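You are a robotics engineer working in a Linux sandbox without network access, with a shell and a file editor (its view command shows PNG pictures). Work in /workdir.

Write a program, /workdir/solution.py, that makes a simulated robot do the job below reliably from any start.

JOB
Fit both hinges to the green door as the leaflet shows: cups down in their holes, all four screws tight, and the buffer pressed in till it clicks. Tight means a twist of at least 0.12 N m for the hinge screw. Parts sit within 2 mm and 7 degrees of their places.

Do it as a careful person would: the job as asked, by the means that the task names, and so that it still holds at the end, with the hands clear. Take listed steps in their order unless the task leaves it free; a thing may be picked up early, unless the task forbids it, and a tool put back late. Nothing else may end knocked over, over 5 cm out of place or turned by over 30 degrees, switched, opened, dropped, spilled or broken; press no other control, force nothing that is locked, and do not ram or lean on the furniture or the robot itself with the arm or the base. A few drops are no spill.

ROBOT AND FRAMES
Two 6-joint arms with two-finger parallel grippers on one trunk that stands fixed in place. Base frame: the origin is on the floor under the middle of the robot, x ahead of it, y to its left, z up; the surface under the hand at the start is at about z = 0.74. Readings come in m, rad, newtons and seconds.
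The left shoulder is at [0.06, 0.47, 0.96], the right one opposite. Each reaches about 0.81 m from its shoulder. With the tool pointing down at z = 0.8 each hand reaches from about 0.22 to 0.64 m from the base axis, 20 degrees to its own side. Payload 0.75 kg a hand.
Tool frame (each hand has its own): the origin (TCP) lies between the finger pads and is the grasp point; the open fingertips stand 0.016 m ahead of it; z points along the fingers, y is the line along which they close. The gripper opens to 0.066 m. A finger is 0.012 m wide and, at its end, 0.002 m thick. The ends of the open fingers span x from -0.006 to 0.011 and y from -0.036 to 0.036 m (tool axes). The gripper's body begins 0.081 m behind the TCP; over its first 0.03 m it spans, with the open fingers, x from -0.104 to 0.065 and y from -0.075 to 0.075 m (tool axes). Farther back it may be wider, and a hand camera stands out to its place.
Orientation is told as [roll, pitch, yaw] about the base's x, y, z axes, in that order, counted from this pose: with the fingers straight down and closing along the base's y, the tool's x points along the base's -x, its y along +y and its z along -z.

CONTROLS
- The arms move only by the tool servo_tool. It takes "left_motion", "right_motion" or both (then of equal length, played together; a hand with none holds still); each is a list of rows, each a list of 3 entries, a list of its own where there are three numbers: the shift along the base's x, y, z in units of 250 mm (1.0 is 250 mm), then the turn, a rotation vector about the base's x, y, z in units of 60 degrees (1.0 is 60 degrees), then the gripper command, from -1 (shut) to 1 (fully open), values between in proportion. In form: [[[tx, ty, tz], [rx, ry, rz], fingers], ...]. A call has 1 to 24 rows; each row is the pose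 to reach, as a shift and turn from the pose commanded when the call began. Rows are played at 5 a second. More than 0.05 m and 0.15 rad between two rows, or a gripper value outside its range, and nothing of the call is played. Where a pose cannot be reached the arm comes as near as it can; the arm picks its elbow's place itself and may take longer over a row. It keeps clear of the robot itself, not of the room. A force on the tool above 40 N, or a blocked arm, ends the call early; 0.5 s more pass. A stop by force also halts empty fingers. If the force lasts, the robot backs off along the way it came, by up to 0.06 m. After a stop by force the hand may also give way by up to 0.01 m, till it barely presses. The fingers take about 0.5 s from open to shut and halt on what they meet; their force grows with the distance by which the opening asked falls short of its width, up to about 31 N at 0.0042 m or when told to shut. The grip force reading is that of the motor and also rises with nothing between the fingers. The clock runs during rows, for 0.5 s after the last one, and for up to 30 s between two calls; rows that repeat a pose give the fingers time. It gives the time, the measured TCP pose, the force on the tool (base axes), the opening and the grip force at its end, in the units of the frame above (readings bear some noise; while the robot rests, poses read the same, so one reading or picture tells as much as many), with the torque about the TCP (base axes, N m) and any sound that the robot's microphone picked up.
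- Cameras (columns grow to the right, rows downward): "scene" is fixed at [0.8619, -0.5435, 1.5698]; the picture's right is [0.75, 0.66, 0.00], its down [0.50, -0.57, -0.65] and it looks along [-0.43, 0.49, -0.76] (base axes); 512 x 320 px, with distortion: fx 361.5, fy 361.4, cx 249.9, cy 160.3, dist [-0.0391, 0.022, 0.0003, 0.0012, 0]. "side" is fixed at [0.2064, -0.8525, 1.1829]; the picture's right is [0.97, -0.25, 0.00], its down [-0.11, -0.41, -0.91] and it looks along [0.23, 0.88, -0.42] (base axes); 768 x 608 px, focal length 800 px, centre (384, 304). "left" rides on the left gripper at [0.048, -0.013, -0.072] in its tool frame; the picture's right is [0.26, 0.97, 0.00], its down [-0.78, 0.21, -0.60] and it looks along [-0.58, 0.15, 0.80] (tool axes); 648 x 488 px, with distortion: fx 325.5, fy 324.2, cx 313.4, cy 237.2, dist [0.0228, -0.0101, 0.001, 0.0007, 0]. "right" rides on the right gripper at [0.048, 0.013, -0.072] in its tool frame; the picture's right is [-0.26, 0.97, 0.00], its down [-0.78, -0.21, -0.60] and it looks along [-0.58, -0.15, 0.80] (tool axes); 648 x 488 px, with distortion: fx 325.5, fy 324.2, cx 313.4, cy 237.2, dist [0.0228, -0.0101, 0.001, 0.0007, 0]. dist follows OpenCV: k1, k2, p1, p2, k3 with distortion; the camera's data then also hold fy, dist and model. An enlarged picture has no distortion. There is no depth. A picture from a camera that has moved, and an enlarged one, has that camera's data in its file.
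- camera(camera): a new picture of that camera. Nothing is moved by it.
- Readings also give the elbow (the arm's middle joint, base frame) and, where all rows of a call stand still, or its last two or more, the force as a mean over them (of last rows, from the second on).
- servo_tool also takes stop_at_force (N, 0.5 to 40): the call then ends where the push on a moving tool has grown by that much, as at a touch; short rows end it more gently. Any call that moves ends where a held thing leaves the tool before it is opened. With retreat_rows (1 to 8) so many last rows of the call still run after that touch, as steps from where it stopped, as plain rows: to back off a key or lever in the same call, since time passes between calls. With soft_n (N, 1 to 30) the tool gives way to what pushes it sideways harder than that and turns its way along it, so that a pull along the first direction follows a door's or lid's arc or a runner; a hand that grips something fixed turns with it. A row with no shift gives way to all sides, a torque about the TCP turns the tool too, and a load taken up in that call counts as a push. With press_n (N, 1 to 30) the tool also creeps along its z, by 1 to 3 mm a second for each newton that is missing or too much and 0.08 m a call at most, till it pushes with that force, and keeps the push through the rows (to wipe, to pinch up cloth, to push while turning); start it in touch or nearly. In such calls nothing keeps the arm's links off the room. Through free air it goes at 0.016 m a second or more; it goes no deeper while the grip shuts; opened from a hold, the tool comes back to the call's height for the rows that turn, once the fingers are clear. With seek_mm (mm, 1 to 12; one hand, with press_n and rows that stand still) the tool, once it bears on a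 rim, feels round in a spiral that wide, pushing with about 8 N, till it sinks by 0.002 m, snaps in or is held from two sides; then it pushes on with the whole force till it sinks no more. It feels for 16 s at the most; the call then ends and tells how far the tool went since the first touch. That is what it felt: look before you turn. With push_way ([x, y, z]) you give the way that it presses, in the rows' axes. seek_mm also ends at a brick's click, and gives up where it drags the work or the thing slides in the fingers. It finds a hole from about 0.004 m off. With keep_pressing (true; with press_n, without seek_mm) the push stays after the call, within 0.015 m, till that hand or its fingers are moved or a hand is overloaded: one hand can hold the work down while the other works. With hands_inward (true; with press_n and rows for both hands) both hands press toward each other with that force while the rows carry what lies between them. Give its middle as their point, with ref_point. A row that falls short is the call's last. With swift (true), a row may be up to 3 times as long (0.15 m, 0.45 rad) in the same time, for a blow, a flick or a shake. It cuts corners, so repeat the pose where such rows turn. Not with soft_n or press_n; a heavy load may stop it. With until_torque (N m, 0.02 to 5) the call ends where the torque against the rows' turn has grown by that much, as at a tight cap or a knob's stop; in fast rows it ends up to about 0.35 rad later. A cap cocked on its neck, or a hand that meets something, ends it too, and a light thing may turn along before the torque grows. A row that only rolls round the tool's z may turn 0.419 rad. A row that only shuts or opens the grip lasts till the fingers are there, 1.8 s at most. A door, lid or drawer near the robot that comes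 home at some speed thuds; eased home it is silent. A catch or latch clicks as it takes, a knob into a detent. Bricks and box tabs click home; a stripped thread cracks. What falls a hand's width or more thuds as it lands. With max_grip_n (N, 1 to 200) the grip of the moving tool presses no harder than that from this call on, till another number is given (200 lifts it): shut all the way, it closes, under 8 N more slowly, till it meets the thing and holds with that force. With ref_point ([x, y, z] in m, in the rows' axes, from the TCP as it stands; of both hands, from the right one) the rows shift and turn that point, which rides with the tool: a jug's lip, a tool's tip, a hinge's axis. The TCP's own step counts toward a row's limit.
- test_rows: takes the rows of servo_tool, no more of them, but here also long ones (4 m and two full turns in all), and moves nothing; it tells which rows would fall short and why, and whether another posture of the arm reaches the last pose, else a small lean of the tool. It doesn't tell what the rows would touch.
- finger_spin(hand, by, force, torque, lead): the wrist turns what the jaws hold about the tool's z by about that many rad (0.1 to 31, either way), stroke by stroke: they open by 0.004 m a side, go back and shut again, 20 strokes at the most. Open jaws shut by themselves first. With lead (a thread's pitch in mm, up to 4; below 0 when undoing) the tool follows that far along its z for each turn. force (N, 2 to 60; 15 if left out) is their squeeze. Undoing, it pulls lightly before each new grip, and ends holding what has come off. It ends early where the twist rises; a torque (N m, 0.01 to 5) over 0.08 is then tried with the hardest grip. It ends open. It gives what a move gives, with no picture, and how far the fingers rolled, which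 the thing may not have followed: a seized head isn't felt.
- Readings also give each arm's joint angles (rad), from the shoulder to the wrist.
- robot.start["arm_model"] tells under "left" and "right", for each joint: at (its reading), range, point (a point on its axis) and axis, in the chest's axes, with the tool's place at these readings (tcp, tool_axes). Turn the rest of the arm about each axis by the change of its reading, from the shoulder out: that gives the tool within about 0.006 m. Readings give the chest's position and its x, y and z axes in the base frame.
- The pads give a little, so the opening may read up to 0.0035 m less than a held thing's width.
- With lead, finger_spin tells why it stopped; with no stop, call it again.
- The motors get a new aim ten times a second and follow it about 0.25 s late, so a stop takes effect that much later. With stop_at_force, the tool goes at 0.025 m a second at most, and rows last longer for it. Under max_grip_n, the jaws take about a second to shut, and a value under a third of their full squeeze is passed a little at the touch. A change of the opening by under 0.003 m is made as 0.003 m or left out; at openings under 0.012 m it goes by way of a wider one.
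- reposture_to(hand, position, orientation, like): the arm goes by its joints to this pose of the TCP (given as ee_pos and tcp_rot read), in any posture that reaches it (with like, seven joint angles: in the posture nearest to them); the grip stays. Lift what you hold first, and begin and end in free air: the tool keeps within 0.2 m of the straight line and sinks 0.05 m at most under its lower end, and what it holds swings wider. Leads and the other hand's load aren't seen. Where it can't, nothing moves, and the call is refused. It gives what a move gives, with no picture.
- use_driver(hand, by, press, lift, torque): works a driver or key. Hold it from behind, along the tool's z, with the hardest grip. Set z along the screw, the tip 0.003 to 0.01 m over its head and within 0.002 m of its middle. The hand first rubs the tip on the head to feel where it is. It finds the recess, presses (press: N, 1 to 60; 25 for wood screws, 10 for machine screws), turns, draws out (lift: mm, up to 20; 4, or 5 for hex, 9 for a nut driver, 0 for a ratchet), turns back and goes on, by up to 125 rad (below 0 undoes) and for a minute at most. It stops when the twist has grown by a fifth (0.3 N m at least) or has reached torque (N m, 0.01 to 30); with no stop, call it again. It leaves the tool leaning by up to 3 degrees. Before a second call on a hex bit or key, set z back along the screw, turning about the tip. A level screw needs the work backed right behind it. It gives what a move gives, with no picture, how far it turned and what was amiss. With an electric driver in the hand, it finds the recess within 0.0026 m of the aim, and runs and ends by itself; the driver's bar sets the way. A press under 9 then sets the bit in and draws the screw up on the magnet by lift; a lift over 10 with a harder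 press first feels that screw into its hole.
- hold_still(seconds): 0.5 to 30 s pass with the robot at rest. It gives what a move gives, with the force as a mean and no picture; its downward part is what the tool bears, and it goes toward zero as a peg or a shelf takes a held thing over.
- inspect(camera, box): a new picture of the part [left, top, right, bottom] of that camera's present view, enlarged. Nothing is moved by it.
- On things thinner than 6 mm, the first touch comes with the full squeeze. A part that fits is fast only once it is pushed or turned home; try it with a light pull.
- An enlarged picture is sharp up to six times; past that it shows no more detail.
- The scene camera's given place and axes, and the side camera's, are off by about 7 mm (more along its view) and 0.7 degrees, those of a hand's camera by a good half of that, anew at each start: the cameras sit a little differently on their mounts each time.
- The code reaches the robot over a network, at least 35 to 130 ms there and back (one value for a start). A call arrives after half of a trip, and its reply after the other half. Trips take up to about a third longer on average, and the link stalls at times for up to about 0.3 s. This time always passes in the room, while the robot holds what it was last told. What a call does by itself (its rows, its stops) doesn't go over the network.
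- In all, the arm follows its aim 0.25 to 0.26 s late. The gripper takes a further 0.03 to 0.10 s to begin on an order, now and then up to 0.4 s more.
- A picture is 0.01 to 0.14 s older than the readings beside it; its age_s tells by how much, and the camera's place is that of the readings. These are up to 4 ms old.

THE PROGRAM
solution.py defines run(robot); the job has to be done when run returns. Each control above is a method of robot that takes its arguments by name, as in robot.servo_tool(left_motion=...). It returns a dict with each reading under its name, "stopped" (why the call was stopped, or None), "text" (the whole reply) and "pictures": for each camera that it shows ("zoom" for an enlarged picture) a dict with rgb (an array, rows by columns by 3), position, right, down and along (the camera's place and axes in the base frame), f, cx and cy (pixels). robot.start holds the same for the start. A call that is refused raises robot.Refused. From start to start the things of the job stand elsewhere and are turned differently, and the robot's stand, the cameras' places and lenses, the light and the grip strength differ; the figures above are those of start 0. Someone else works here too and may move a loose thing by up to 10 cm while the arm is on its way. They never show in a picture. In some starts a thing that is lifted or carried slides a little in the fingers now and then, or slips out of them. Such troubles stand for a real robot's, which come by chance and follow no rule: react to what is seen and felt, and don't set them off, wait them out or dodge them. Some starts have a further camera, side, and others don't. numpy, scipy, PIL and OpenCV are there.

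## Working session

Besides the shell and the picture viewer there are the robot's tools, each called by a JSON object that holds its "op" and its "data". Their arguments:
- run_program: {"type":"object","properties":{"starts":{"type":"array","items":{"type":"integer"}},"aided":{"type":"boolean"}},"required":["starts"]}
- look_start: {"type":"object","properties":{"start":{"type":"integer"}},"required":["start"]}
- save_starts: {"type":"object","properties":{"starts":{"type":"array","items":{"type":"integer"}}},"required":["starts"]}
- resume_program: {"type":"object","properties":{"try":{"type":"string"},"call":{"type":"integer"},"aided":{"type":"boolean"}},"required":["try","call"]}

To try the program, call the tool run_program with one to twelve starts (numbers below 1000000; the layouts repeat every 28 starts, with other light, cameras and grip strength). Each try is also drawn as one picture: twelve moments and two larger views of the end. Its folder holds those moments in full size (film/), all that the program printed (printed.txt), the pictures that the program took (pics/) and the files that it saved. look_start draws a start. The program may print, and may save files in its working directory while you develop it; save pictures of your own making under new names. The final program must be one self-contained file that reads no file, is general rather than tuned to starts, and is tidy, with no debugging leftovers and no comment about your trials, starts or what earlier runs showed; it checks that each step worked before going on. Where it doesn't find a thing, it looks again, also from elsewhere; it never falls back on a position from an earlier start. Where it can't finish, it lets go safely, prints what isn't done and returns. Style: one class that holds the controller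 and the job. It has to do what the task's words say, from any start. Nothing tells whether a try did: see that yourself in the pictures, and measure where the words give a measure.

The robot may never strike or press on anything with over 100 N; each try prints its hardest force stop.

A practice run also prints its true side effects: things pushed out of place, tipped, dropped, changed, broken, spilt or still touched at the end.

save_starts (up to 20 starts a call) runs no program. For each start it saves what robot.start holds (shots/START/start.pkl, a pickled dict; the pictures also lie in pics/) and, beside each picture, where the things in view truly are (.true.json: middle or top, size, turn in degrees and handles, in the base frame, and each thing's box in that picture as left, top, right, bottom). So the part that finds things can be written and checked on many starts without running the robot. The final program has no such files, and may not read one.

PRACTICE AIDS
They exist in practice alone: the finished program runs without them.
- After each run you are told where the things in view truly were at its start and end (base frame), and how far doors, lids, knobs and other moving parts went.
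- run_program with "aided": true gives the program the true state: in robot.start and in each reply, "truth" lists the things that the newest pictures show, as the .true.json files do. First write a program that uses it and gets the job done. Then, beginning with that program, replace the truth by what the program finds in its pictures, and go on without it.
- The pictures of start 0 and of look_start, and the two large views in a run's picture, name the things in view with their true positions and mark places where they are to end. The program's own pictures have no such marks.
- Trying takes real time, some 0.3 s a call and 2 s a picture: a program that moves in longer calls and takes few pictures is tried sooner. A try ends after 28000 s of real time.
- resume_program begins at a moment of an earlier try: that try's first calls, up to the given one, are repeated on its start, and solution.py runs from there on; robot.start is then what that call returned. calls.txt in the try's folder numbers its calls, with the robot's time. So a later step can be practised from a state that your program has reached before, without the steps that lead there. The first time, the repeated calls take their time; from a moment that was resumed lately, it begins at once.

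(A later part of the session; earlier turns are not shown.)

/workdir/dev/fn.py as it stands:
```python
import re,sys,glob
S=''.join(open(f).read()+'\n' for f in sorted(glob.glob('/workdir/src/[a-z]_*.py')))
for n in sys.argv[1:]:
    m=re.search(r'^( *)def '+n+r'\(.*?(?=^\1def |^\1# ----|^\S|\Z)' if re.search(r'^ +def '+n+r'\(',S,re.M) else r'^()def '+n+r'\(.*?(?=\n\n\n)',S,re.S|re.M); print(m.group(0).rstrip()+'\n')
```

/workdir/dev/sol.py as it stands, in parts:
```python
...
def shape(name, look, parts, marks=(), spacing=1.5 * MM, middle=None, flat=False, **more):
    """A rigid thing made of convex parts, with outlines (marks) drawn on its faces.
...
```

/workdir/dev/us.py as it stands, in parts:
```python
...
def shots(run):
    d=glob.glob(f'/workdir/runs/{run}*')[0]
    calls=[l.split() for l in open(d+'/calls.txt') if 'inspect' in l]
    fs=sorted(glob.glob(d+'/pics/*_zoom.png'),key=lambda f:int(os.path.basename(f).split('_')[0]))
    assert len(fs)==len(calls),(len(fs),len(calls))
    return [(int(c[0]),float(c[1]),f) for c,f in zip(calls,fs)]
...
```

View /workdir/runs/070_start1031/film.png

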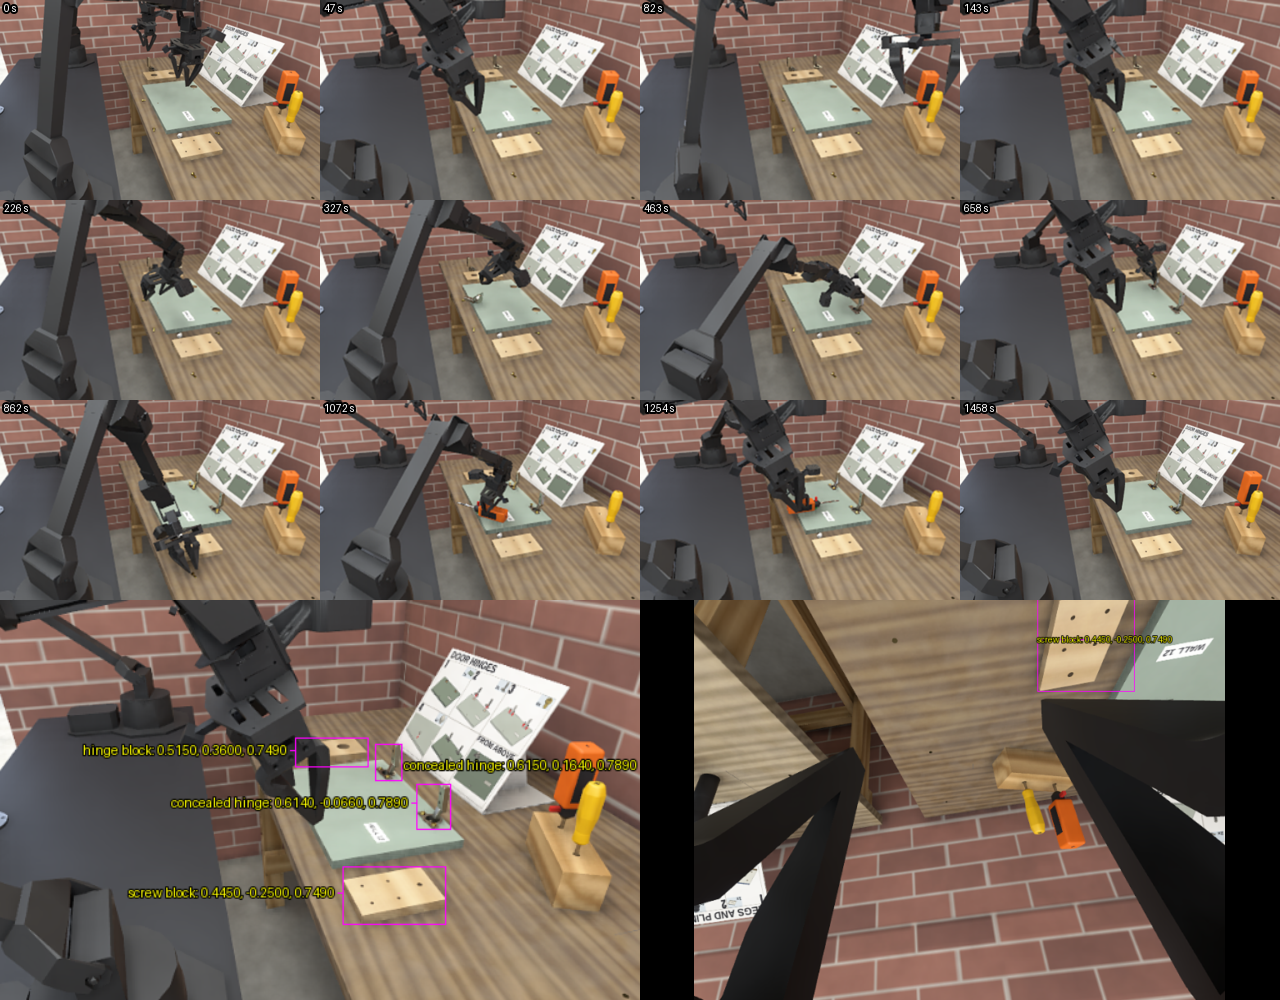

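```bash
cd /workdir; cat runs/070_start1031/printed.txt | tail -20; ls runs/070_start1031/pics | grep png | tail -30; tail -40 runs/070_start1031/calls.txt | cut -c1-140; cat dev/us.py
```

```text
0 s: find the parts and the tools
236 s: fit hinge 1
  trouble: the hinge left the fingers
322 s: fit hinge 1
470 s: fit hinge 2
586 s: set screw 3
686 s: set screw 1
755 s: set screw 4
836 s: set screw 2
904 s: tighten screw 1
993 s: tighten screw 2
  trouble: the screw has not gone down
1028 s: see whether a screw is in its hole
1055 s: tighten screw 2
1114 s: tighten screw 3
1201 s: tighten screw 4
1235 s: put the driver back
1313 s: set the buffer
1418 s: press the buffer in
The hinges, their screws and the buffer are fitted.
538_zoom.png
542_zoom.png
549_zoom.png
552_zoom.png
556_zoom.png
557_zoom.png
559_zoom.png
572_zoom.png
576_zoom.png
577_zoom.png
580_zoom.png
594_zoom.png
602_zoom.png
606_zoom.png
613_zoom.png
617_zoom.png
618_zoom.png
627_zoom.png
632_zoom.png
639_zoom.png
642_zoom.png
649_zoom.png
654_zoom.png
661_zoom.png
665_zoom.png
666_zoom.png
671_zoom.png
673_zoom.png
675_zoom.png
679_zoom.png
598 1376.4 s servo_tool
599 1378.6 s servo_tool
600 1380.8 s servo_tool
601 1383.3 s servo_tool
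602 1384.8 s servo_tool
603 1386.1 s servo_tool
604 1386.1 s inspect
605 1394.5 s servo_tool
606 1397.8 s servo_tool
607 1397.9 s inspect
608 1398.1 s inspect
609 1400.2 s servo_tool
610 1402.4 s servo_tool
611 1404.6 s servo_tool
612 1407.0 s servo_tool
613 1407.2 s inspect
614 1409.9 s servo_tool
615 1410.0 s inspect
616 1413.1 s servo_tool
617 1413.2 s inspect
618 1414.7 s servo_tool
619 1416.3 s servo_tool
620 1417.8 s servo_tool
621 1417.8 s inspect
622 1424.0 s servo_tool
623 1425.5 s servo_tool
624 1427.3 s servo_tool
625 1432.5 s servo_tool
626 1434.9 s servo_tool
627 1437.1 s servo_tool
628 1439.3 s servo_tool
629 1441.8 s servo_tool
630 1443.2 s servo_tool
631 1444.5 s servo_tool
632 1446.0 s servo_tool
633 1447.4 s servo_tool
634 1449.2 s servo_tool
635 1450.6 s servo_tool
636 1455.8 s servo_tool
637 1457.6 s servo_tool
"contact sheet of an unaided run's pictures between two robot times: us.py RUN T0 T1 [RUN T0 T1 ...]"
import sys,re; sys.path.insert(0,'/workdir/dev')
from hx import *
def shots(run):
    d=glob.glob(f'/workdir/runs/{run}*')[0]
    calls=[l.split() for l in open(d+'/calls.txt') if 'inspect' in l]
    fs=sorted(glob.glob(d+'/pics/*_zoom.png'),key=lambda f:int(os.path.basename(f).split('_')[0]))
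    assert len(fs)==len(calls),(len(fs),len(calls))
    return [(int(c[0]),float(c[1]),f) for c,f in zip(calls,fs)]
if __name__=='__main__':
    ims=[]; A=sys.argv[1:]
    for run,a,b in zip(A[::3],A[1::3],A[2::3]):
        for n,t,f in shots(run):
            if float(a)<=t<=float(b):
                im=cv2.imread(f)[...,::-1].copy(); p=np.array(json.load(open(f[:-3]+'json'))['position'])
                im=cv2.resize(im,(320,240)); cv2.putText(im,'%d %.0fs'%(n,t),(4,16),0,.55,(255,255,0),2); cv2.putText(im,'%d %d %d'%tuple(p*1e3),(4,234),0,.5,(0,255,255),2); ims.append(im)
    sheet(ims[:24],cols=6,w=240); print(len(ims))
```

```bash
cd /workdir; python dev/us.py 070_start1031 990 1240
```

```text
25
```

View /workdir/tmp/a.png

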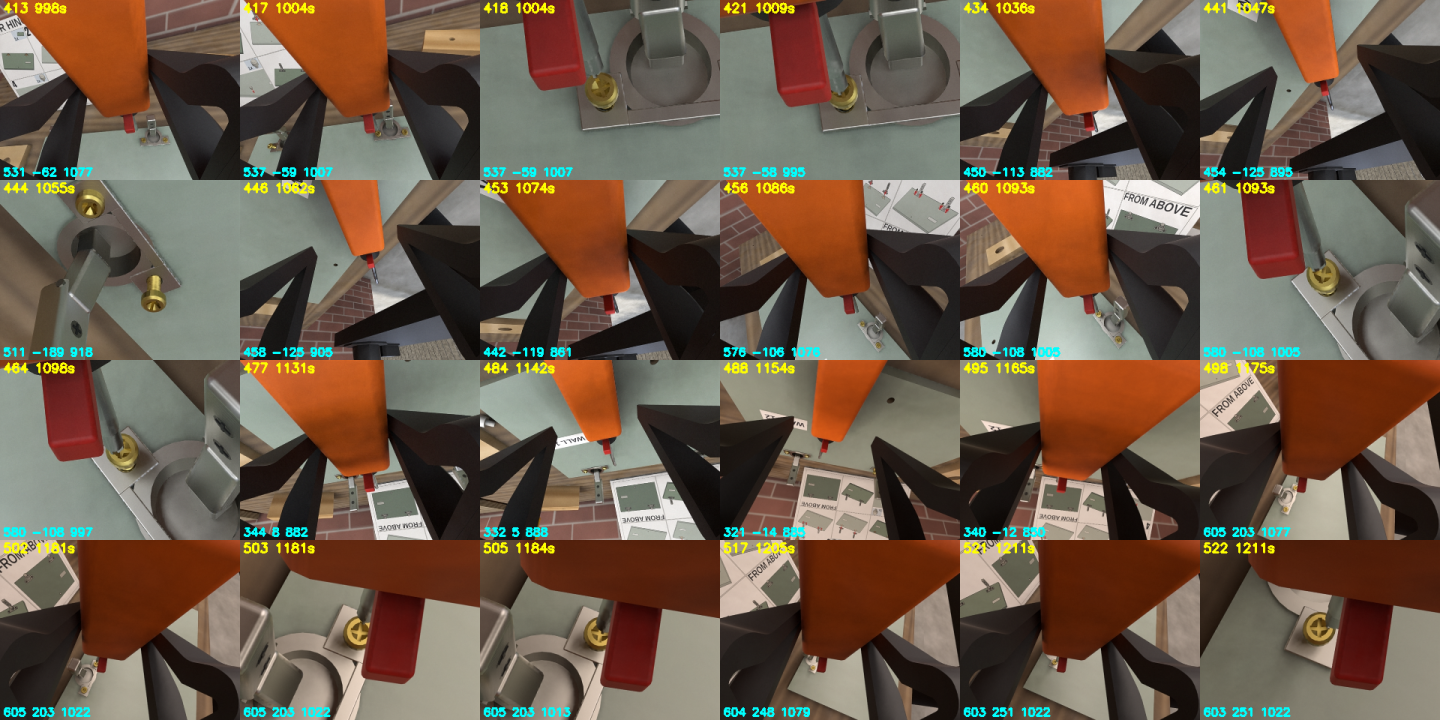

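```bash
cd /workdir; python dev/us.py 070_start1031 1236 1460; ls runs/070_start1031/film; python dev/fn.py drive
```

```text
19
00_0s.png
01_47s.png
02_82s.png
03_143s.png
04_226s.png
05_327s.png
06_463s.png
07_658s.png
08_862s.png
09_1072s.png
10_1254s.png
11_1458s.png
    def drive(self, hole):
        """Run a standing screw in with the electric driver until it is tight."""
        screw = self.part_in(hole)
        arm, pose = self.bring(self.driver, lambda: rolled(shift(carry(screw.pose, RECESS) - 0.006 * UP)), DRAW)

        def goal(height):
            driver = shift(carry(screw.pose, RECESS) + height * UP) @ rz(heading(pose))
            return driver @ inv(arm.grip.hold), arm.grip.hold[:3, 3]

        self.line(arm, goal(0.025)[0])
        self.settle(arm, *goal(0.018), tries=2)
        self.check_hold(arm)
        if not self.aim_bit(arm, screw):                  # the driver itself may hide the head
            self.rise(arm, DRAW - 0.018)
            self.travel(arm, self.vantage(arm, self.joints(arm), screw.pose[:3, 3], 0.012))
            self.sight_door(arm, screw.pose[:3, 3], 0.012)
            if not self.stands(arm, screw):
                screw.lost = True
                raise RuntimeError("the screw is not seen under the bit")
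            self.line(arm, goal(DRAW)[0])
            self.line(arm, goal(0.02)[0])
        self.settle(arm, *goal(0.009), tries=2)
        self.aim_bit(arm, screw)
        for tried in range(8):
            miss = self.dab(arm, *goal(0), deep=0.003)
            if miss[2] < 0.0013 + 0.0004 * tried and norm(miss[:2]) < 0.002:
                break
            if tried % 2:
                self.settle(arm, *goal(0.009), tries=1)
                screw.lost = not self.aim_bit(arm, screw)
            if screw.lost or tried == 7:
                raise RuntimeError("the bit does not find the screw's recess")
        screw.pushed = True
        bottom, still = (self.door.pose @ hole)[2, 3] + TIGHT + RECESS[2], 0
        self.heard.discard("click")
        for force in np.minimum(np.arange(14, 70, 4), 30):
            still = (still + 1) * (self.bear_down(arm, *goal(0), force) < 0.0004)
            slid = norm(offset(goal(0)[0], self.tool(arm), arm.grip.hold[:3, 3])[:2]) > 0.009
            if "click" in self.heard or slid or force == 30 and still >= 3:
                break
        left = carry(self.tool(arm), arm.grip.hold[:3, 3])[2] - bottom
        screw.pose = self.door.pose @ hole @ shift(0, 0, TIGHT + max(left, 0))
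        screw.fast = "click" in self.heard and left < 0.002
        screw.lost = not screw.fast
        self.bear_down(arm, *goal(0), 0)
        self.free_bit(arm)
        if not screw.fast:
            raise RuntimeError("the screw has not gone down")
```

View /workdir/tmp/a.png

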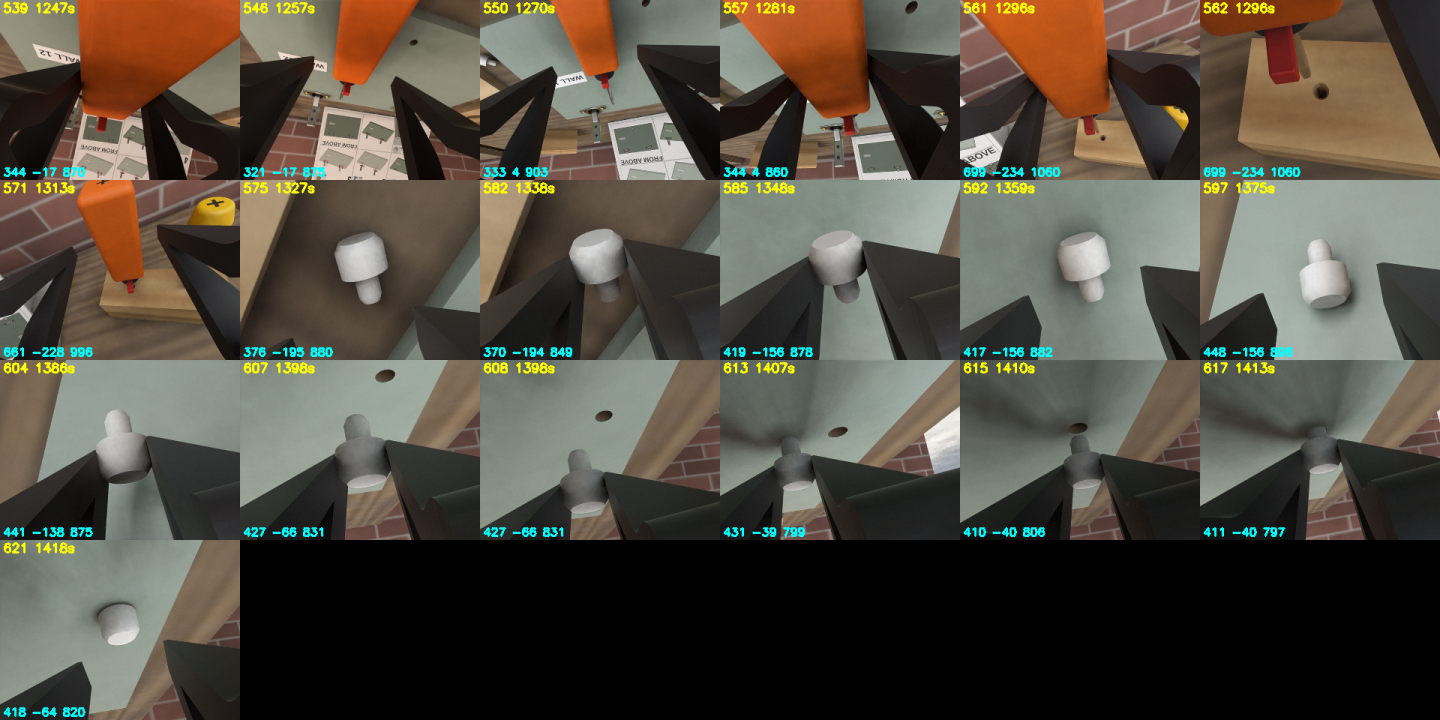

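```bash
cd /workdir; python - <<'E'
import sys; sys.path.insert(0,'dev')
from us import *
S={n:f for n,t,f in shots('070_start1031')}
ims=[]
for n,box in ((550,(.22,.55,.46,.79)),(484,(.22,.42,.46,.66)),(557,(.38,.55,.62,.79))):
    im=cv2.imread(S[n]); h,w=im.shape[:2]
    c=im[int(box[1]*h):int(box[3]*h),int(box[0]*w):int(box[2]*w)]
    ims.append(cv2.resize(c,(640,480),interpolation=cv2.INTER_CUBIC))
im=cv2.imread('runs/070_start1031/film/11_1458s.png'); h,w=im.shape[:2]; print(h,w)
c=im[int(.4*h):int(.64*h),int(.55*w):int(.75*w)]
ims.append(cv2.resize(c,(640,480),interpolation=cv2.INTER_CUBIC))
cv2.imwrite('tmp/b.png',np.vstack([np.hstack(ims[:2]),np.hstack(ims[2:])]))
E
```

```text
400 640
```

View /workdir/tmp/b.png

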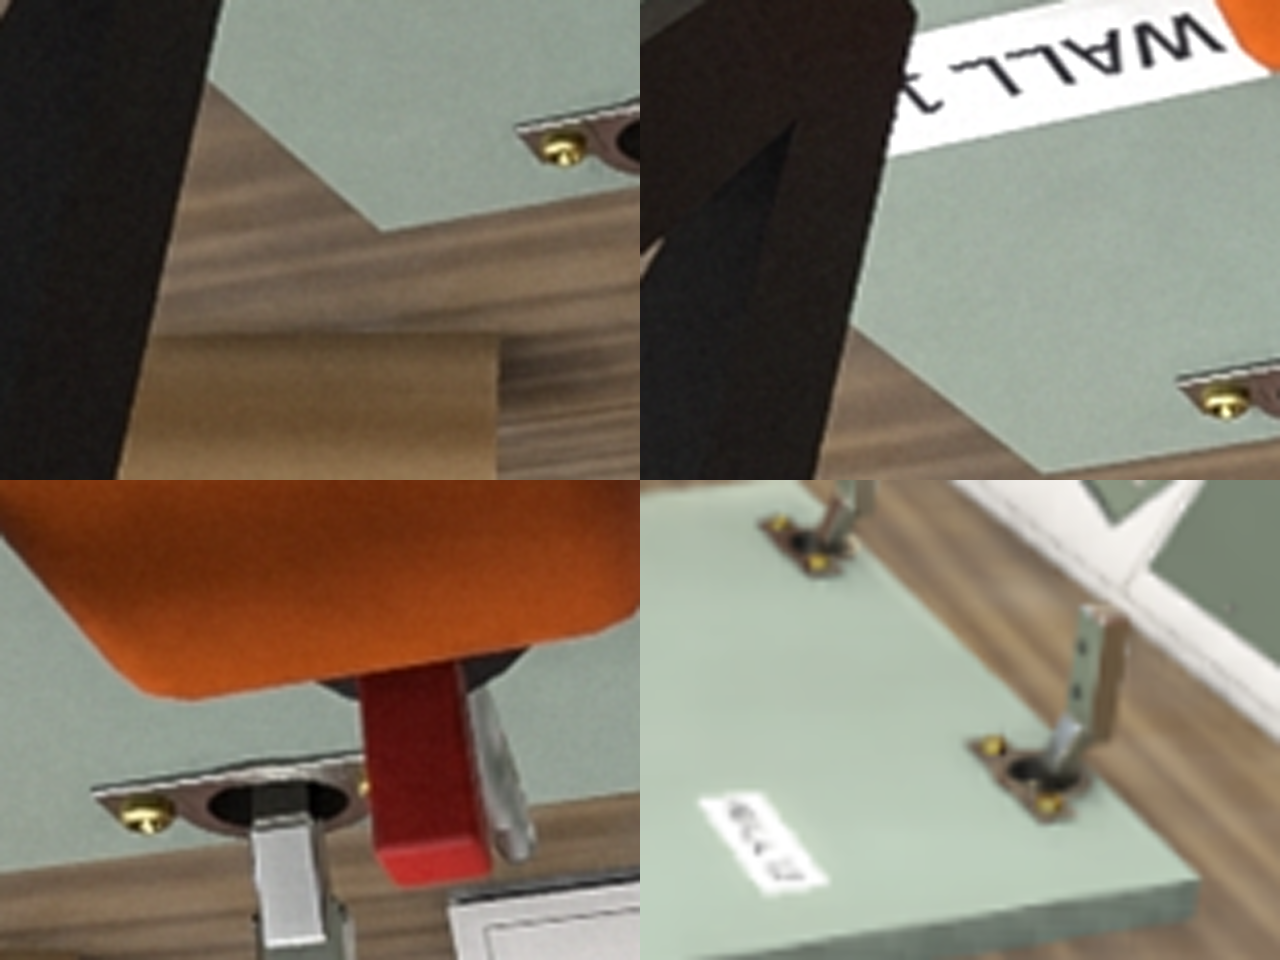

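{"op": "run_program", "data": {"starts": [1036,1037,1038,1039,1040,1041]}}

```text
start 1036: the program ran to its end; ended at 1536 s after 702 calls; force stops 0; side effects: none; picture: runs/071_start1036/film.png
truly, at the start (base frame, m): concealed hinge middle [0.722, 0.323, 0.783], turned 64.0 degrees; concealed hinge middle [0.426, 0.445, 0.763], turned 63.0 degrees; hinge screw middle [0.438, -0.378, 0.744], turned 162.0 degrees; hinge screw middle [0.389, -0.262, 0.744], turned -49.0 degrees; hinge screw middle [0.386, -0.18, 0.744], turned -137.0 degrees; hinge screw middle [0.6, -0.245, 0.744], turned -126.0 degrees; door buffer middle [0.464, -0.421, 0.748], turned 9.0 degrees; screw block middle [0.495, -0.3, 0.749], turned -90.0 degrees; wall unit door middle [0.555, 0.0, 0.749], turned -90.0 degrees; electric cross screwdriver middle [0.733, -0.274, 0.899], turned -83.0 degrees; way bar (green end pushed in: it drives in; red: o middle [0.729, -0.274, 0.848], slid to 0.005 (shut -0.005, open 0.005); cross screwdriver middle [0.745, -0.357, 0.841], turned -83.0 degrees; electric cross screwdriver shaft middle [0.734, -0.274, 0.795], turned to -0.0 degrees (shut 0.0, open 360.0); hinge block middle [0.565, 0.31, 0.749], turned -90.0 degrees; tool block middle [0.74, -0.316, 0.775], turned -83.0 degrees
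truly, at the end (base frame, m): concealed hinge middle [0.649, -0.137, 0.789], turned -90.0 degrees; concealed hinge middle [0.652, 0.093, 0.789], turned -91.0 degrees; hinge screw middle [0.637, -0.113, 0.755], turned 105.0 degrees; hinge screw middle [0.64, 0.117, 0.755], turned -7.0 degrees; hinge screw middle [0.637, -0.161, 0.755], turned 54.0 degrees; hinge screw middle [0.639, 0.069, 0.755], turned 48.0 degrees; door buffer middle [0.435, -0.019, 0.758], turned -77.0 degrees; screw block middle [0.495, -0.3, 0.749], turned -90.0 degrees
truly, parts that move: way bar (green end pushed in: it drives in; red: o slides from -5 (shut) to 5 (open) mm: 5 at the start, 5 to 5 on the way, 5 at the end; electric cross screwdriver shaft turns from 0 (shut) to 360 (open) degrees: -0 at the start, -14723.6 to -0 on the way, -14723.6 at the end
0 s: find the parts and the tools
249 s: draw the door within reach
304 s: fit hinge 1
421 s: fit hinge 2
493 s: set screw 3
607 s: set screw 1
713 s: set screw 4
829 s: set screw 2
895 s: tighten screw 1
  trouble: the screw has not gone down
969 s: see whether a screw is in its hole
998 s: tighten screw 1
1049 s: tighten screw 2
1080 s: tighten screw 3
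  trouble: the bit does not find the screw's recess
1176 s: see whether a screw is in its hole
1208 s: tighten screw 3
1270 s: tighten screw 4
1303 s: put the driver back
1386 s: set the buffer
1491 s: press the buffer in
The hinges, their screws and the buffer are fitted.

start 1037: the program ran to its end; ended at 1185 s after 539 calls; force stops 0; side effects: none; picture: runs/071_start1037/film.png
truly, at the start (base frame, m): concealed hinge middle [0.562, 0.312, 0.783], turned 157.0 degrees; concealed hinge middle [0.339, 0.119, 0.772], turned 163.0 degrees; hinge screw middle [0.417, -0.512, 0.744], turned 36.0 degrees; hinge screw middle [0.303, -0.323, 0.744], turned 103.0 degrees; hinge screw middle [0.607, -0.325, 0.744], turned 101.0 degrees; hinge screw middle [0.299, -0.231, 0.744], turned 104.0 degrees; door buffer middle [0.277, -0.397, 0.748], turned -145.0 degrees; wall unit door middle [0.455, -0.1, 0.749], turned -90.0 degrees; electric cross screwdriver middle [0.609, -0.416, 0.899], turned -105.0 degrees; screw block middle [0.395, -0.4, 0.749], turned -90.0 degrees; cross screwdriver middle [0.589, -0.497, 0.841], turned -105.0 degrees; way bar (green end pushed in: it drives in; red: o middle [0.605, -0.415, 0.848], slid to 0.005 (shut -0.005, open 0.005); hinge block middle [0.465, 0.21, 0.749], turned -90.0 degrees; electric cross screwdriver shaft middle [0.61, -0.416, 0.795], turned to -0.0 degrees (shut 0.0, open 360.0); tool block middle [0.599, -0.457, 0.775], turned -105.0 degrees
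truly, at the end (base frame, m): concealed hinge middle [0.566, 0.012, 0.789], turned -88.0 degrees; concealed hinge middle [0.565, -0.218, 0.789], turned -92.0 degrees; hinge screw middle [0.553, -0.194, 0.755], turned 65.0 degrees; hinge screw middle [0.554, 0.036, 0.755], turned 31.0 degrees; hinge screw middle [0.554, -0.012, 0.755], turned 120.0 degrees; hinge screw middle [0.553, -0.242, 0.755], turned 130.0 degrees; door buffer middle [0.351, -0.103, 0.758], turned -120.0 degrees; screw block middle [0.395, -0.4, 0.749], turned -90.0 degrees; electric cross screwdriver middle [0.609, -0.419, 0.899], turned -123.0 degrees; cross screwdriver middle [0.588, -0.497, 0.841], turned -104.0 degrees; way bar (green end pushed in: it drives in; red: o middle [0.605, -0.415, 0.849], slid to 0.005 (shut -0.005, open 0.005)
truly, parts that move: way bar (green end pushed in: it drives in; red: o slides from -5 (shut) to 5 (open) mm: 5 at the start, 5 to 5 on the way, 5 at the end; electric cross screwdriver shaft turns from 0 (shut) to 360 (open) degrees: -0 at the start, -8004 to 0.4 on the way, -8003.1 at the end
0 s: find the parts and the tools
259 s: fit hinge 1
318 s: fit hinge 2
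390 s: set screw 3
544 s: set screw 1
648 s: set screw 4
779 s: set screw 2
891 s: tighten screw 1
961 s: tighten screw 2
995 s: tighten screw 3
1027 s: tighten screw 4
1068 s: put the driver back
1093 s: set the buffer
1148 s: press the buffer in
The hinges, their screws and the buffer are fitted.

start 1038: the program ran to its end; ended at 1592 s after 734 calls; force stops 0; side effects: none; picture: runs/071_start1038/film.png
truly, at the start (base frame, m): concealed hinge middle [0.453, 0.541, 0.783], turned -102.0 degrees; concealed hinge middle [0.668, 0.38, 0.783], turned 52.0 degrees; hinge screw middle [0.357, -0.119, 0.744], turned 70.0 degrees; hinge screw middle [0.35, 0.055, 0.744], turned -74.0 degrees; hinge screw middle [0.418, -0.283, 0.744], turned -140.0 degrees; hinge screw middle [0.351, -0.198, 0.744], turned 66.0 degrees; door buffer middle [0.465, -0.297, 0.748], turned -140.0 degrees; screw block middle [0.445, -0.2, 0.749], turned -90.0 degrees; wall unit door middle [0.505, 0.1, 0.749], turned -90.0 degrees; electric cross screwdriver middle [0.625, -0.215, 0.899], turned -95.0 degrees; way bar (green end pushed in: it drives in; red: o middle [0.62, -0.214, 0.848], slid to 0.005 (shut -0.005, open 0.005); cross screwdriver middle [0.618, -0.298, 0.841], turned -95.0 degrees; electric cross screwdriver shaft middle [0.626, -0.215, 0.795], turned to -0.0 degrees (shut 0.0, open 360.0); tool block middle [0.622, -0.257, 0.775], turned -95.0 degrees; hinge block middle [0.515, 0.41, 0.749], turned -90.0 degrees
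truly, at the end (base frame, m): concealed hinge middle [0.629, 0.2, 0.789], turned -92.0 degrees; concealed hinge middle [0.616, -0.029, 0.789], turned -93.0 degrees; hinge screw middle [0.603, -0.053, 0.755], turned 144.0 degrees; hinge screw middle [0.615, 0.177, 0.755], turned 57.0 degrees; hinge screw middle [0.605, -0.005, 0.755], turned 150.0 degrees; hinge screw middle [0.618, 0.225, 0.755], turned 103.0 degrees; door buffer middle [0.407, 0.097, 0.758], turned -137.0 degrees; hinge block middle [0.515, 0.41, 0.749], turned -90.0 degrees
truly, parts that move: way bar (green end pushed in: it drives in; red: o slides from -5 (shut) to 5 (open) mm: 5 at the start, 5 to 5 on the way, 5 at the end; electric cross screwdriver shaft turns from 0 (shut) to 360 (open) degrees: -0 at the start, -8096.5 to 0.1 on the way, -8096.3 at the end
0 s: find the parts and the tools
230 s: draw the door within reach
366 s: fit hinge 1
474 s: fit hinge 2
543 s: set screw 3
615 s: set screw 1
697 s: set screw 4
820 s: set screw 2
934 s: tighten screw 1
  trouble: the screw has not gone down
1024 s: see whether a screw is in its hole
1049 s: tighten screw 1
1102 s: tighten screw 2
1131 s: tighten screw 3
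1215 s: tighten screw 4
1248 s: put the driver back
  trouble: the driver left the fingers
1297 s: put the driver back
1381 s: shift the door back
1443 s: set the buffer
1553 s: press the buffer in
The hinges, their screws and the buffer are fitted.

start 1039: the program ran to its end; ended at 1616 s after 727 calls; force stops 0; side effects: none; picture: runs/071_start1039/film.png
truly, at the start (base frame, m): concealed hinge middle [0.485, 0.599, 0.762], turned 18.0 degrees; concealed hinge middle [0.584, 0.366, 0.783], turned -81.0 degrees; hinge screw middle [0.291, -0.088, 0.744], turned 142.0 degrees; hinge screw middle [0.278, -0.212, 0.744], turned 109.0 degrees; hinge screw middle [0.497, -0.183, 0.744], turned 178.0 degrees; hinge screw middle [0.321, -0.274, 0.744], turned 49.0 degrees; door buffer middle [0.297, -0.141, 0.748], turned 28.0 degrees; screw block middle [0.395, -0.2, 0.749], turned -90.0 degrees; wall unit door middle [0.455, 0.1, 0.749], turned -90.0 degrees; electric cross screwdriver middle [0.606, -0.193, 0.899], turned -98.0 degrees; way bar (green end pushed in: it drives in; red: o middle [0.601, -0.192, 0.848], slid to 0.005 (shut -0.005, open 0.005); cross screwdriver middle [0.596, -0.276, 0.841], turned -98.0 degrees; electric cross screwdriver shaft middle [0.607, -0.193, 0.795], turned to -0.0 degrees (shut 0.0, open 360.0); tool block middle [0.601, -0.235, 0.775], turned -98.0 degrees; hinge block middle [0.447, 0.451, 0.749], turned -96.0 degrees
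truly, at the end (base frame, m): concealed hinge middle [0.567, 0.204, 0.789], turned -92.0 degrees; concealed hinge middle [0.562, -0.027, 0.789], turned -92.0 degrees; hinge screw middle [0.55, -0.05, 0.755], turned 106.0 degrees; hinge screw middle [0.556, 0.228, 0.755], turned 7.0 degrees; hinge screw middle [0.555, 0.18, 0.755], turned 98.0 degrees; hinge screw middle [0.551, -0.002, 0.755], turned 54.0 degrees; door buffer middle [0.35, 0.094, 0.758], turned -134.0 degrees; hinge block middle [0.447, 0.451, 0.749], turned -96.0 degrees; screw block middle [0.395, -0.2, 0.749], turned -90.0 degrees; cross screwdriver middle [0.595, -0.277, 0.841], turned -97.0 degrees
truly, parts that move: way bar (green end pushed in: it drives in; red: o slides from -5 (shut) to 5 (open) mm: 5 at the start, 5 to 5 on the way, 5 at the end; electric cross screwdriver shaft turns from 0 (shut) to 360 (open) degrees: -0 at the start, -7981.6 to -0 on the way, -7981.1 at the end
0 s: find the parts and the tools
250 s: fit hinge 1
371 s: fit hinge 2
490 s: set screw 3
649 s: set screw 1
718 s: set screw 4
888 s: set screw 2
  trouble: the hole is not where it was
1029 s: find the door
1047 s: set screw 2
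  trouble: the screw does not find its hole
1114 s: set screw 2
1163 s: tighten screw 1
1238 s: tighten screw 2
1268 s: tighten screw 3
1354 s: tighten screw 4
1388 s: put the driver back
1461 s: set the buffer
1572 s: press the buffer in
The hinges, their screws and the buffer are fitted.

start 1040: the program ran to its end; ended at 1705 s after 782 calls; force stops 0; side effects: none; picture: runs/071_start1040/film.png
truly, at the start (base frame, m): concealed hinge middle [0.515, 0.451, 0.783], turned -171.0 degrees; concealed hinge middle [0.767, 0.273, 0.783], turned 64.0 degrees; hinge screw middle [0.576, -0.331, 0.744], turned 92.0 degrees; hinge screw middle [0.345, -0.121, 0.744], turned 128.0 degrees; hinge screw middle [0.404, -0.451, 0.744], turned -171.0 degrees; hinge screw middle [0.359, -0.063, 0.744], turned 97.0 degrees; door buffer middle [0.448, -0.362, 0.748], turned -37.0 degrees; screw block middle [0.445, -0.3, 0.749], turned -90.0 degrees; electric cross screwdriver middle [0.693, -0.315, 0.899], turned -115.0 degrees; cross screwdriver middle [0.659, -0.391, 0.841], turned -115.0 degrees; wall unit door middle [0.505, 0.0, 0.749], turned -90.0 degrees; way bar (green end pushed in: it drives in; red: o middle [0.689, -0.313, 0.848], slid to 0.005 (shut -0.005, open 0.005); electric cross screwdriver shaft middle [0.694, -0.315, 0.795], turned to -0.0 degrees (shut 0.0, open 360.0); tool block middle [0.676, -0.354, 0.775], turned -115.0 degrees
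truly, at the end (base frame, m): concealed hinge middle [0.615, 0.115, 0.789], turned -88.0 degrees; concealed hinge middle [0.615, -0.115, 0.789], turned -91.0 degrees; hinge screw middle [0.603, -0.139, 0.755], turned 99.0 degrees; hinge screw middle [0.603, 0.139, 0.755], turned 44.0 degrees; hinge screw middle [0.603, -0.091, 0.755], turned 55.0 degrees; hinge screw middle [0.603, 0.091, 0.755], turned 148.0 degrees; door buffer middle [0.4, 0.0, 0.758], turned -103.0 degrees; screw block middle [0.445, -0.3, 0.749], turned -90.0 degrees; hinge block middle [0.515, 0.31, 0.749], turned -90.0 degrees
truly, parts that move: way bar (green end pushed in: it drives in; red: o slides from -5 (shut) to 5 (open) mm: 5 at the start, 5 to 5 on the way, 5 at the end; electric cross screwdriver shaft turns from 0 (shut) to 360 (open) degrees: -0 at the start, -9338.7 to 0.2 on the way, -9338.7 at the end
0 s: find the parts and the tools
243 s: fit hinge 1
364 s: fit hinge 2
439 s: set screw 3
613 s: set screw 1
  trouble: the right arm was stopped: stopped in row 2 (right hand): the held thing left the tool; the commanded pose is now the measured one
686 s: set screw 1
830 s: set screw 4
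953 s: set screw 2
  trouble: the screw does not find its hole
1081 s: set screw 2
1136 s: tighten screw 1
1204 s: tighten screw 2
1236 s: tighten screw 3
  trouble: the screw has not gone down
1269 s: see whether a screw is in its hole
1303 s: tighten screw 3
1362 s: tighten screw 4
1460 s: put the driver back
1545 s: set the buffer
1662 s: press the buffer in
The hinges, their screws and the buffer are fitted.

start 1041: the program ran to its end; ended at 1831 s after 811 calls; force stops 0; side effects: none; picture: runs/071_start1041/film.png
truly, at the start (base frame, m): concealed hinge middle [0.508, 0.454, 0.763], turned 71.0 degrees; concealed hinge middle [0.381, 0.328, 0.763], turned 11.0 degrees; hinge screw middle [0.451, -0.231, 0.744], turned -168.0 degrees; hinge screw middle [0.347, -0.382, 0.744], turned 106.0 degrees; hinge screw middle [0.487, -0.376, 0.744], turned -34.0 degrees; hinge screw middle [0.395, -0.377, 0.744], turned 86.0 degrees; door buffer middle [0.559, -0.264, 0.748], turned -180.0 degrees; wall unit door middle [0.505, 0.0, 0.749], turned -90.0 degrees; screw block middle [0.445, -0.3, 0.749], turned -90.0 degrees; electric cross screwdriver middle [0.647, -0.311, 0.899], turned -73.0 degrees; hinge block middle [0.512, 0.319, 0.749], turned -70.0 degrees; way bar (green end pushed in: it drives in; red: o middle [0.642, -0.312, 0.848], slid to 0.005 (shut -0.005, open 0.005); electric cross screwdriver shaft middle [0.647, -0.311, 0.795], turned to -0.0 degrees (shut 0.0, open 360.0); cross screwdriver middle [0.672, -0.391, 0.841], turned -73.0 degrees; tool block middle [0.66, -0.351, 0.775], turned -73.0 degrees
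truly, at the end (base frame, m): concealed hinge middle [0.617, 0.112, 0.789], turned -92.0 degrees; concealed hinge middle [0.614, -0.119, 0.789], turned -90.0 degrees; hinge screw middle [0.602, -0.095, 0.755], turned -93.0 degrees; hinge screw middle [0.601, -0.143, 0.755], turned 93.0 degrees; door buffer middle [0.4, -0.001, 0.758], turned -60.0 degrees; screw block middle [0.445, -0.3, 0.749], turned -90.0 degrees; hinge block middle [0.512, 0.319, 0.749], turned -70.0 degrees
truly, parts that move: way bar (green end pushed in: it drives in; red: o slides from -5 (shut) to 5 (open) mm: 5 at the start, 5 to 5 on the way, 5 at the end; electric cross screwdriver shaft turns from 0 (shut) to 360 (open) degrees: -0 at the start, -9329.8 to -0 on the way, -9329.4 at the end
0 s: find the parts and the tools
240 s: fit hinge 1
362 s: fit hinge 2
436 s: set screw 3
  trouble: the screw left the fingers
534 s: set screw 3
658 s: set screw 1
734 s: set screw 4
860 s: set screw 2
  trouble: the screw left the fingers
898 s: set screw 2
  trouble: the screw does not find its hole
1019 s: set screw 2
1074 s: tighten screw 1
1189 s: tighten screw 2
1225 s: tighten screw 3
  trouble: the screw has not gone down
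1312 s: see whether a screw is in its hole
1342 s: tighten screw 3
1398 s: tighten screw 4
1430 s: put the driver back
  trouble: the driver left the fingers
1437 s: put the driver back
1500 s: set the buffer
1790 s: press the buffer in
The hinges, their screws and the buffer are fitted.
```

```bash
cd /workdir; python - <<'E'
import cv2,glob,numpy as np
ims=[]
for s in range(1036,1042):
    f=sorted(glob.glob(f'runs/071_start{s}/film/11_*'))[0]
    im=cv2.imread(f); cv2.putText(im,str(s),(5,20),0,.7,(0,255,255),2); ims.append(im)
cv2.imwrite('tmp/b.png',np.vstack([np.hstack(ims[i:i+2]) for i in (0,2,4)]))
E
python dev/us.py 071_start1041 1398 1830
```

```text
44
```

View /workdir/tmp/b.png

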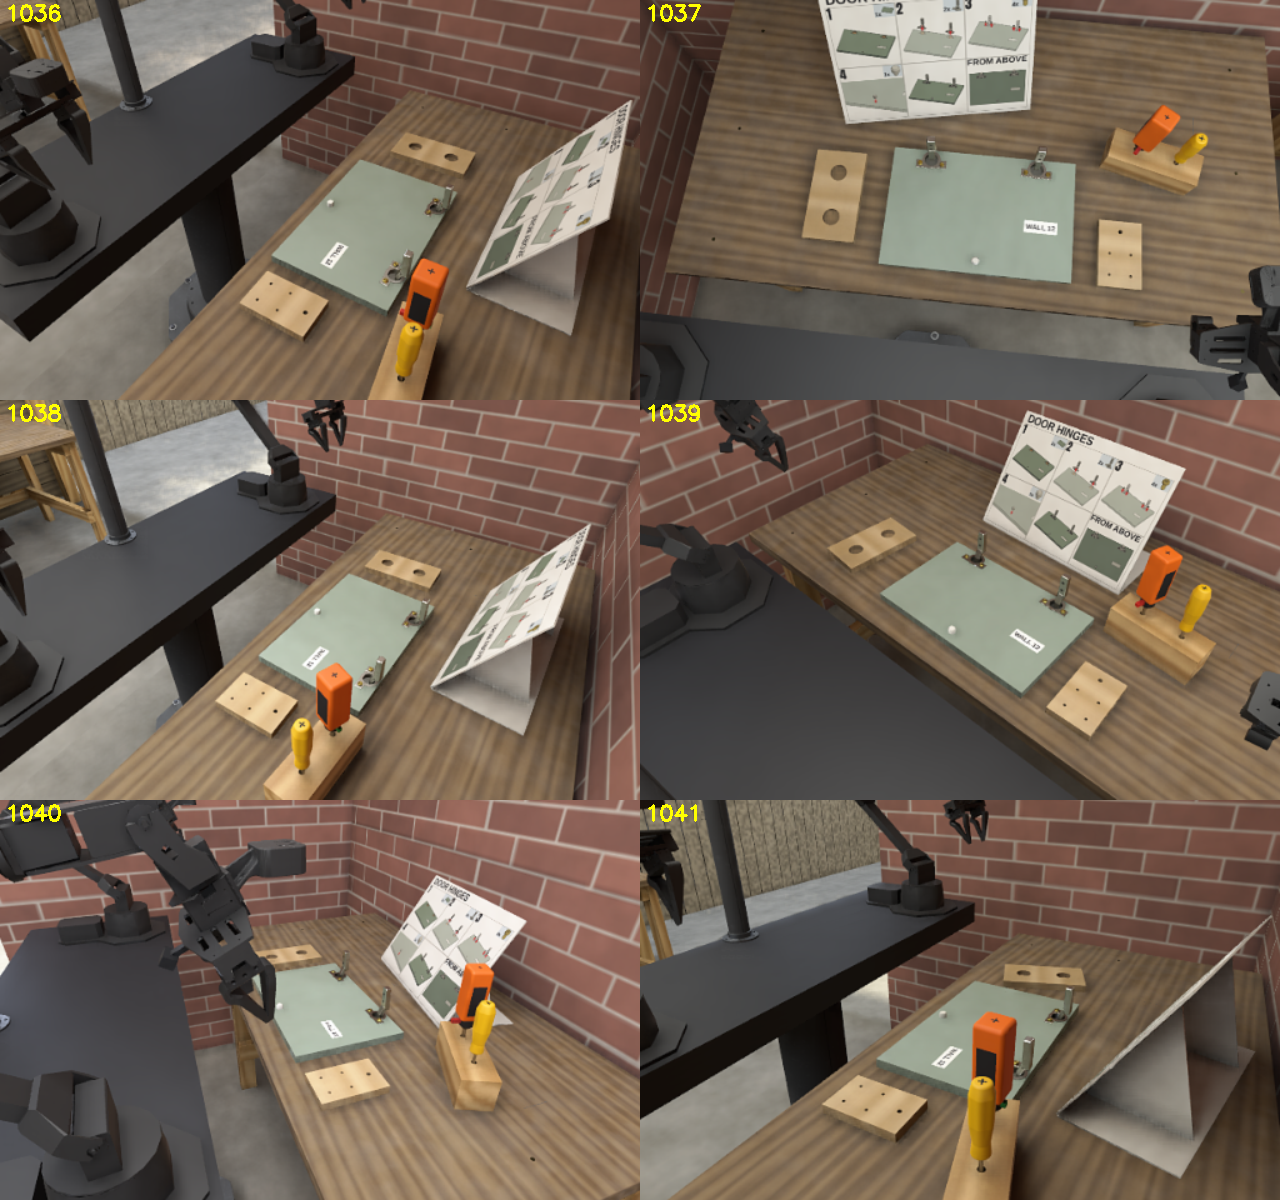

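View /workdir/tmp/a.png

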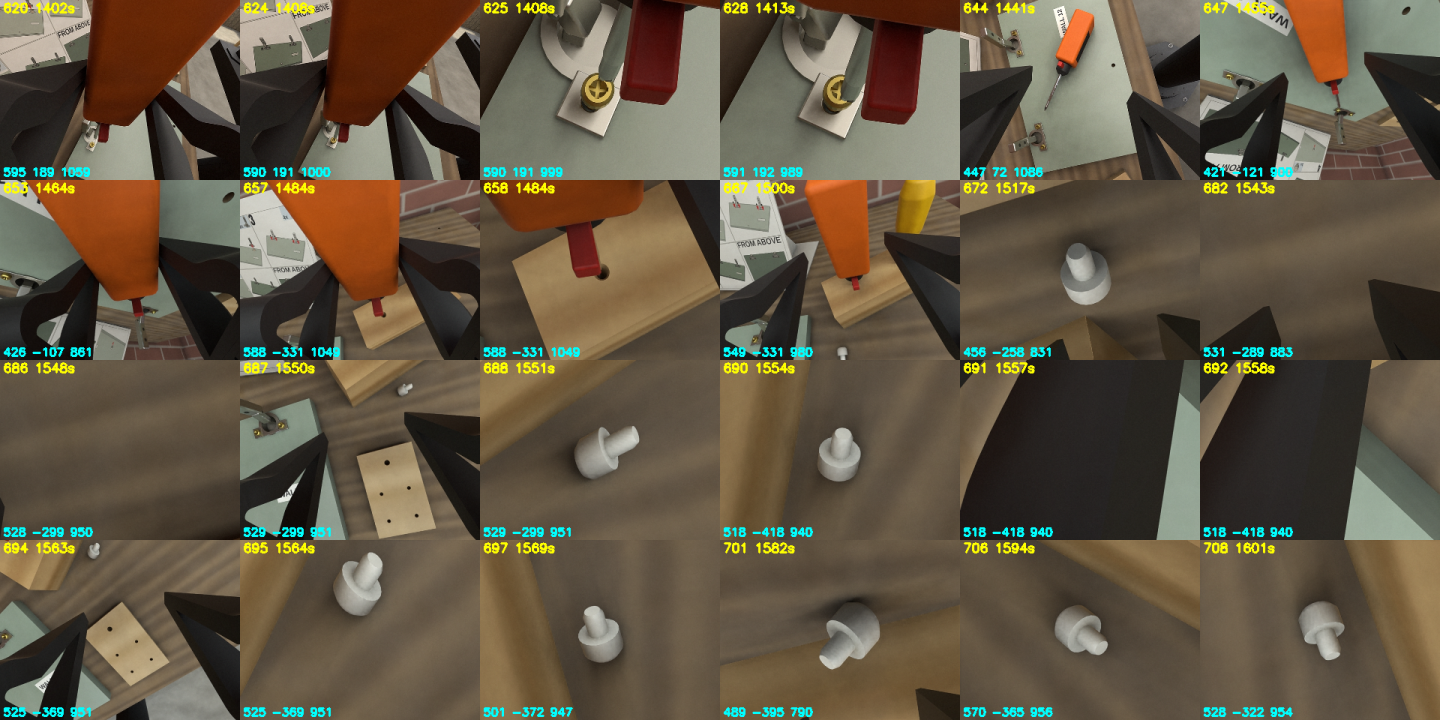

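```bash
cd /workdir; python - <<'E'
import sys; sys.path.insert(0,'dev')
from us import *
S={n:f for n,t,f in shots('071_start1041')}
ims=[]
im=cv2.imread(S[644]); h,w=im.shape[:2]; print(h,w)
for box in ((.20,.64,.44,.88),(.10,.12,.34,.36)):
    c=im[int(box[1]*h):int(box[3]*h),int(box[0]*w):int(box[2]*w)]
    ims.append(cv2.resize(c,(640,480),interpolation=cv2.INTER_CUBIC))
im=cv2.imread(sorted(glob.glob('runs/071_start1041/film/11_*'))[0]); h,w=im.shape[:2]
c=im[int(.45*h):int(.61*h),int(.59*w):int(.72*w)]
ims.append(cv2.resize(c,(640,480),interpolation=cv2.INTER_CUBIC))
ims.append(np.zeros_like(ims[0]))
cv2.imwrite('tmp/b.png',np.vstack([np.hstack(ims[:2]),np.hstack(ims[2:])]))
E
```

```text
488 648
```

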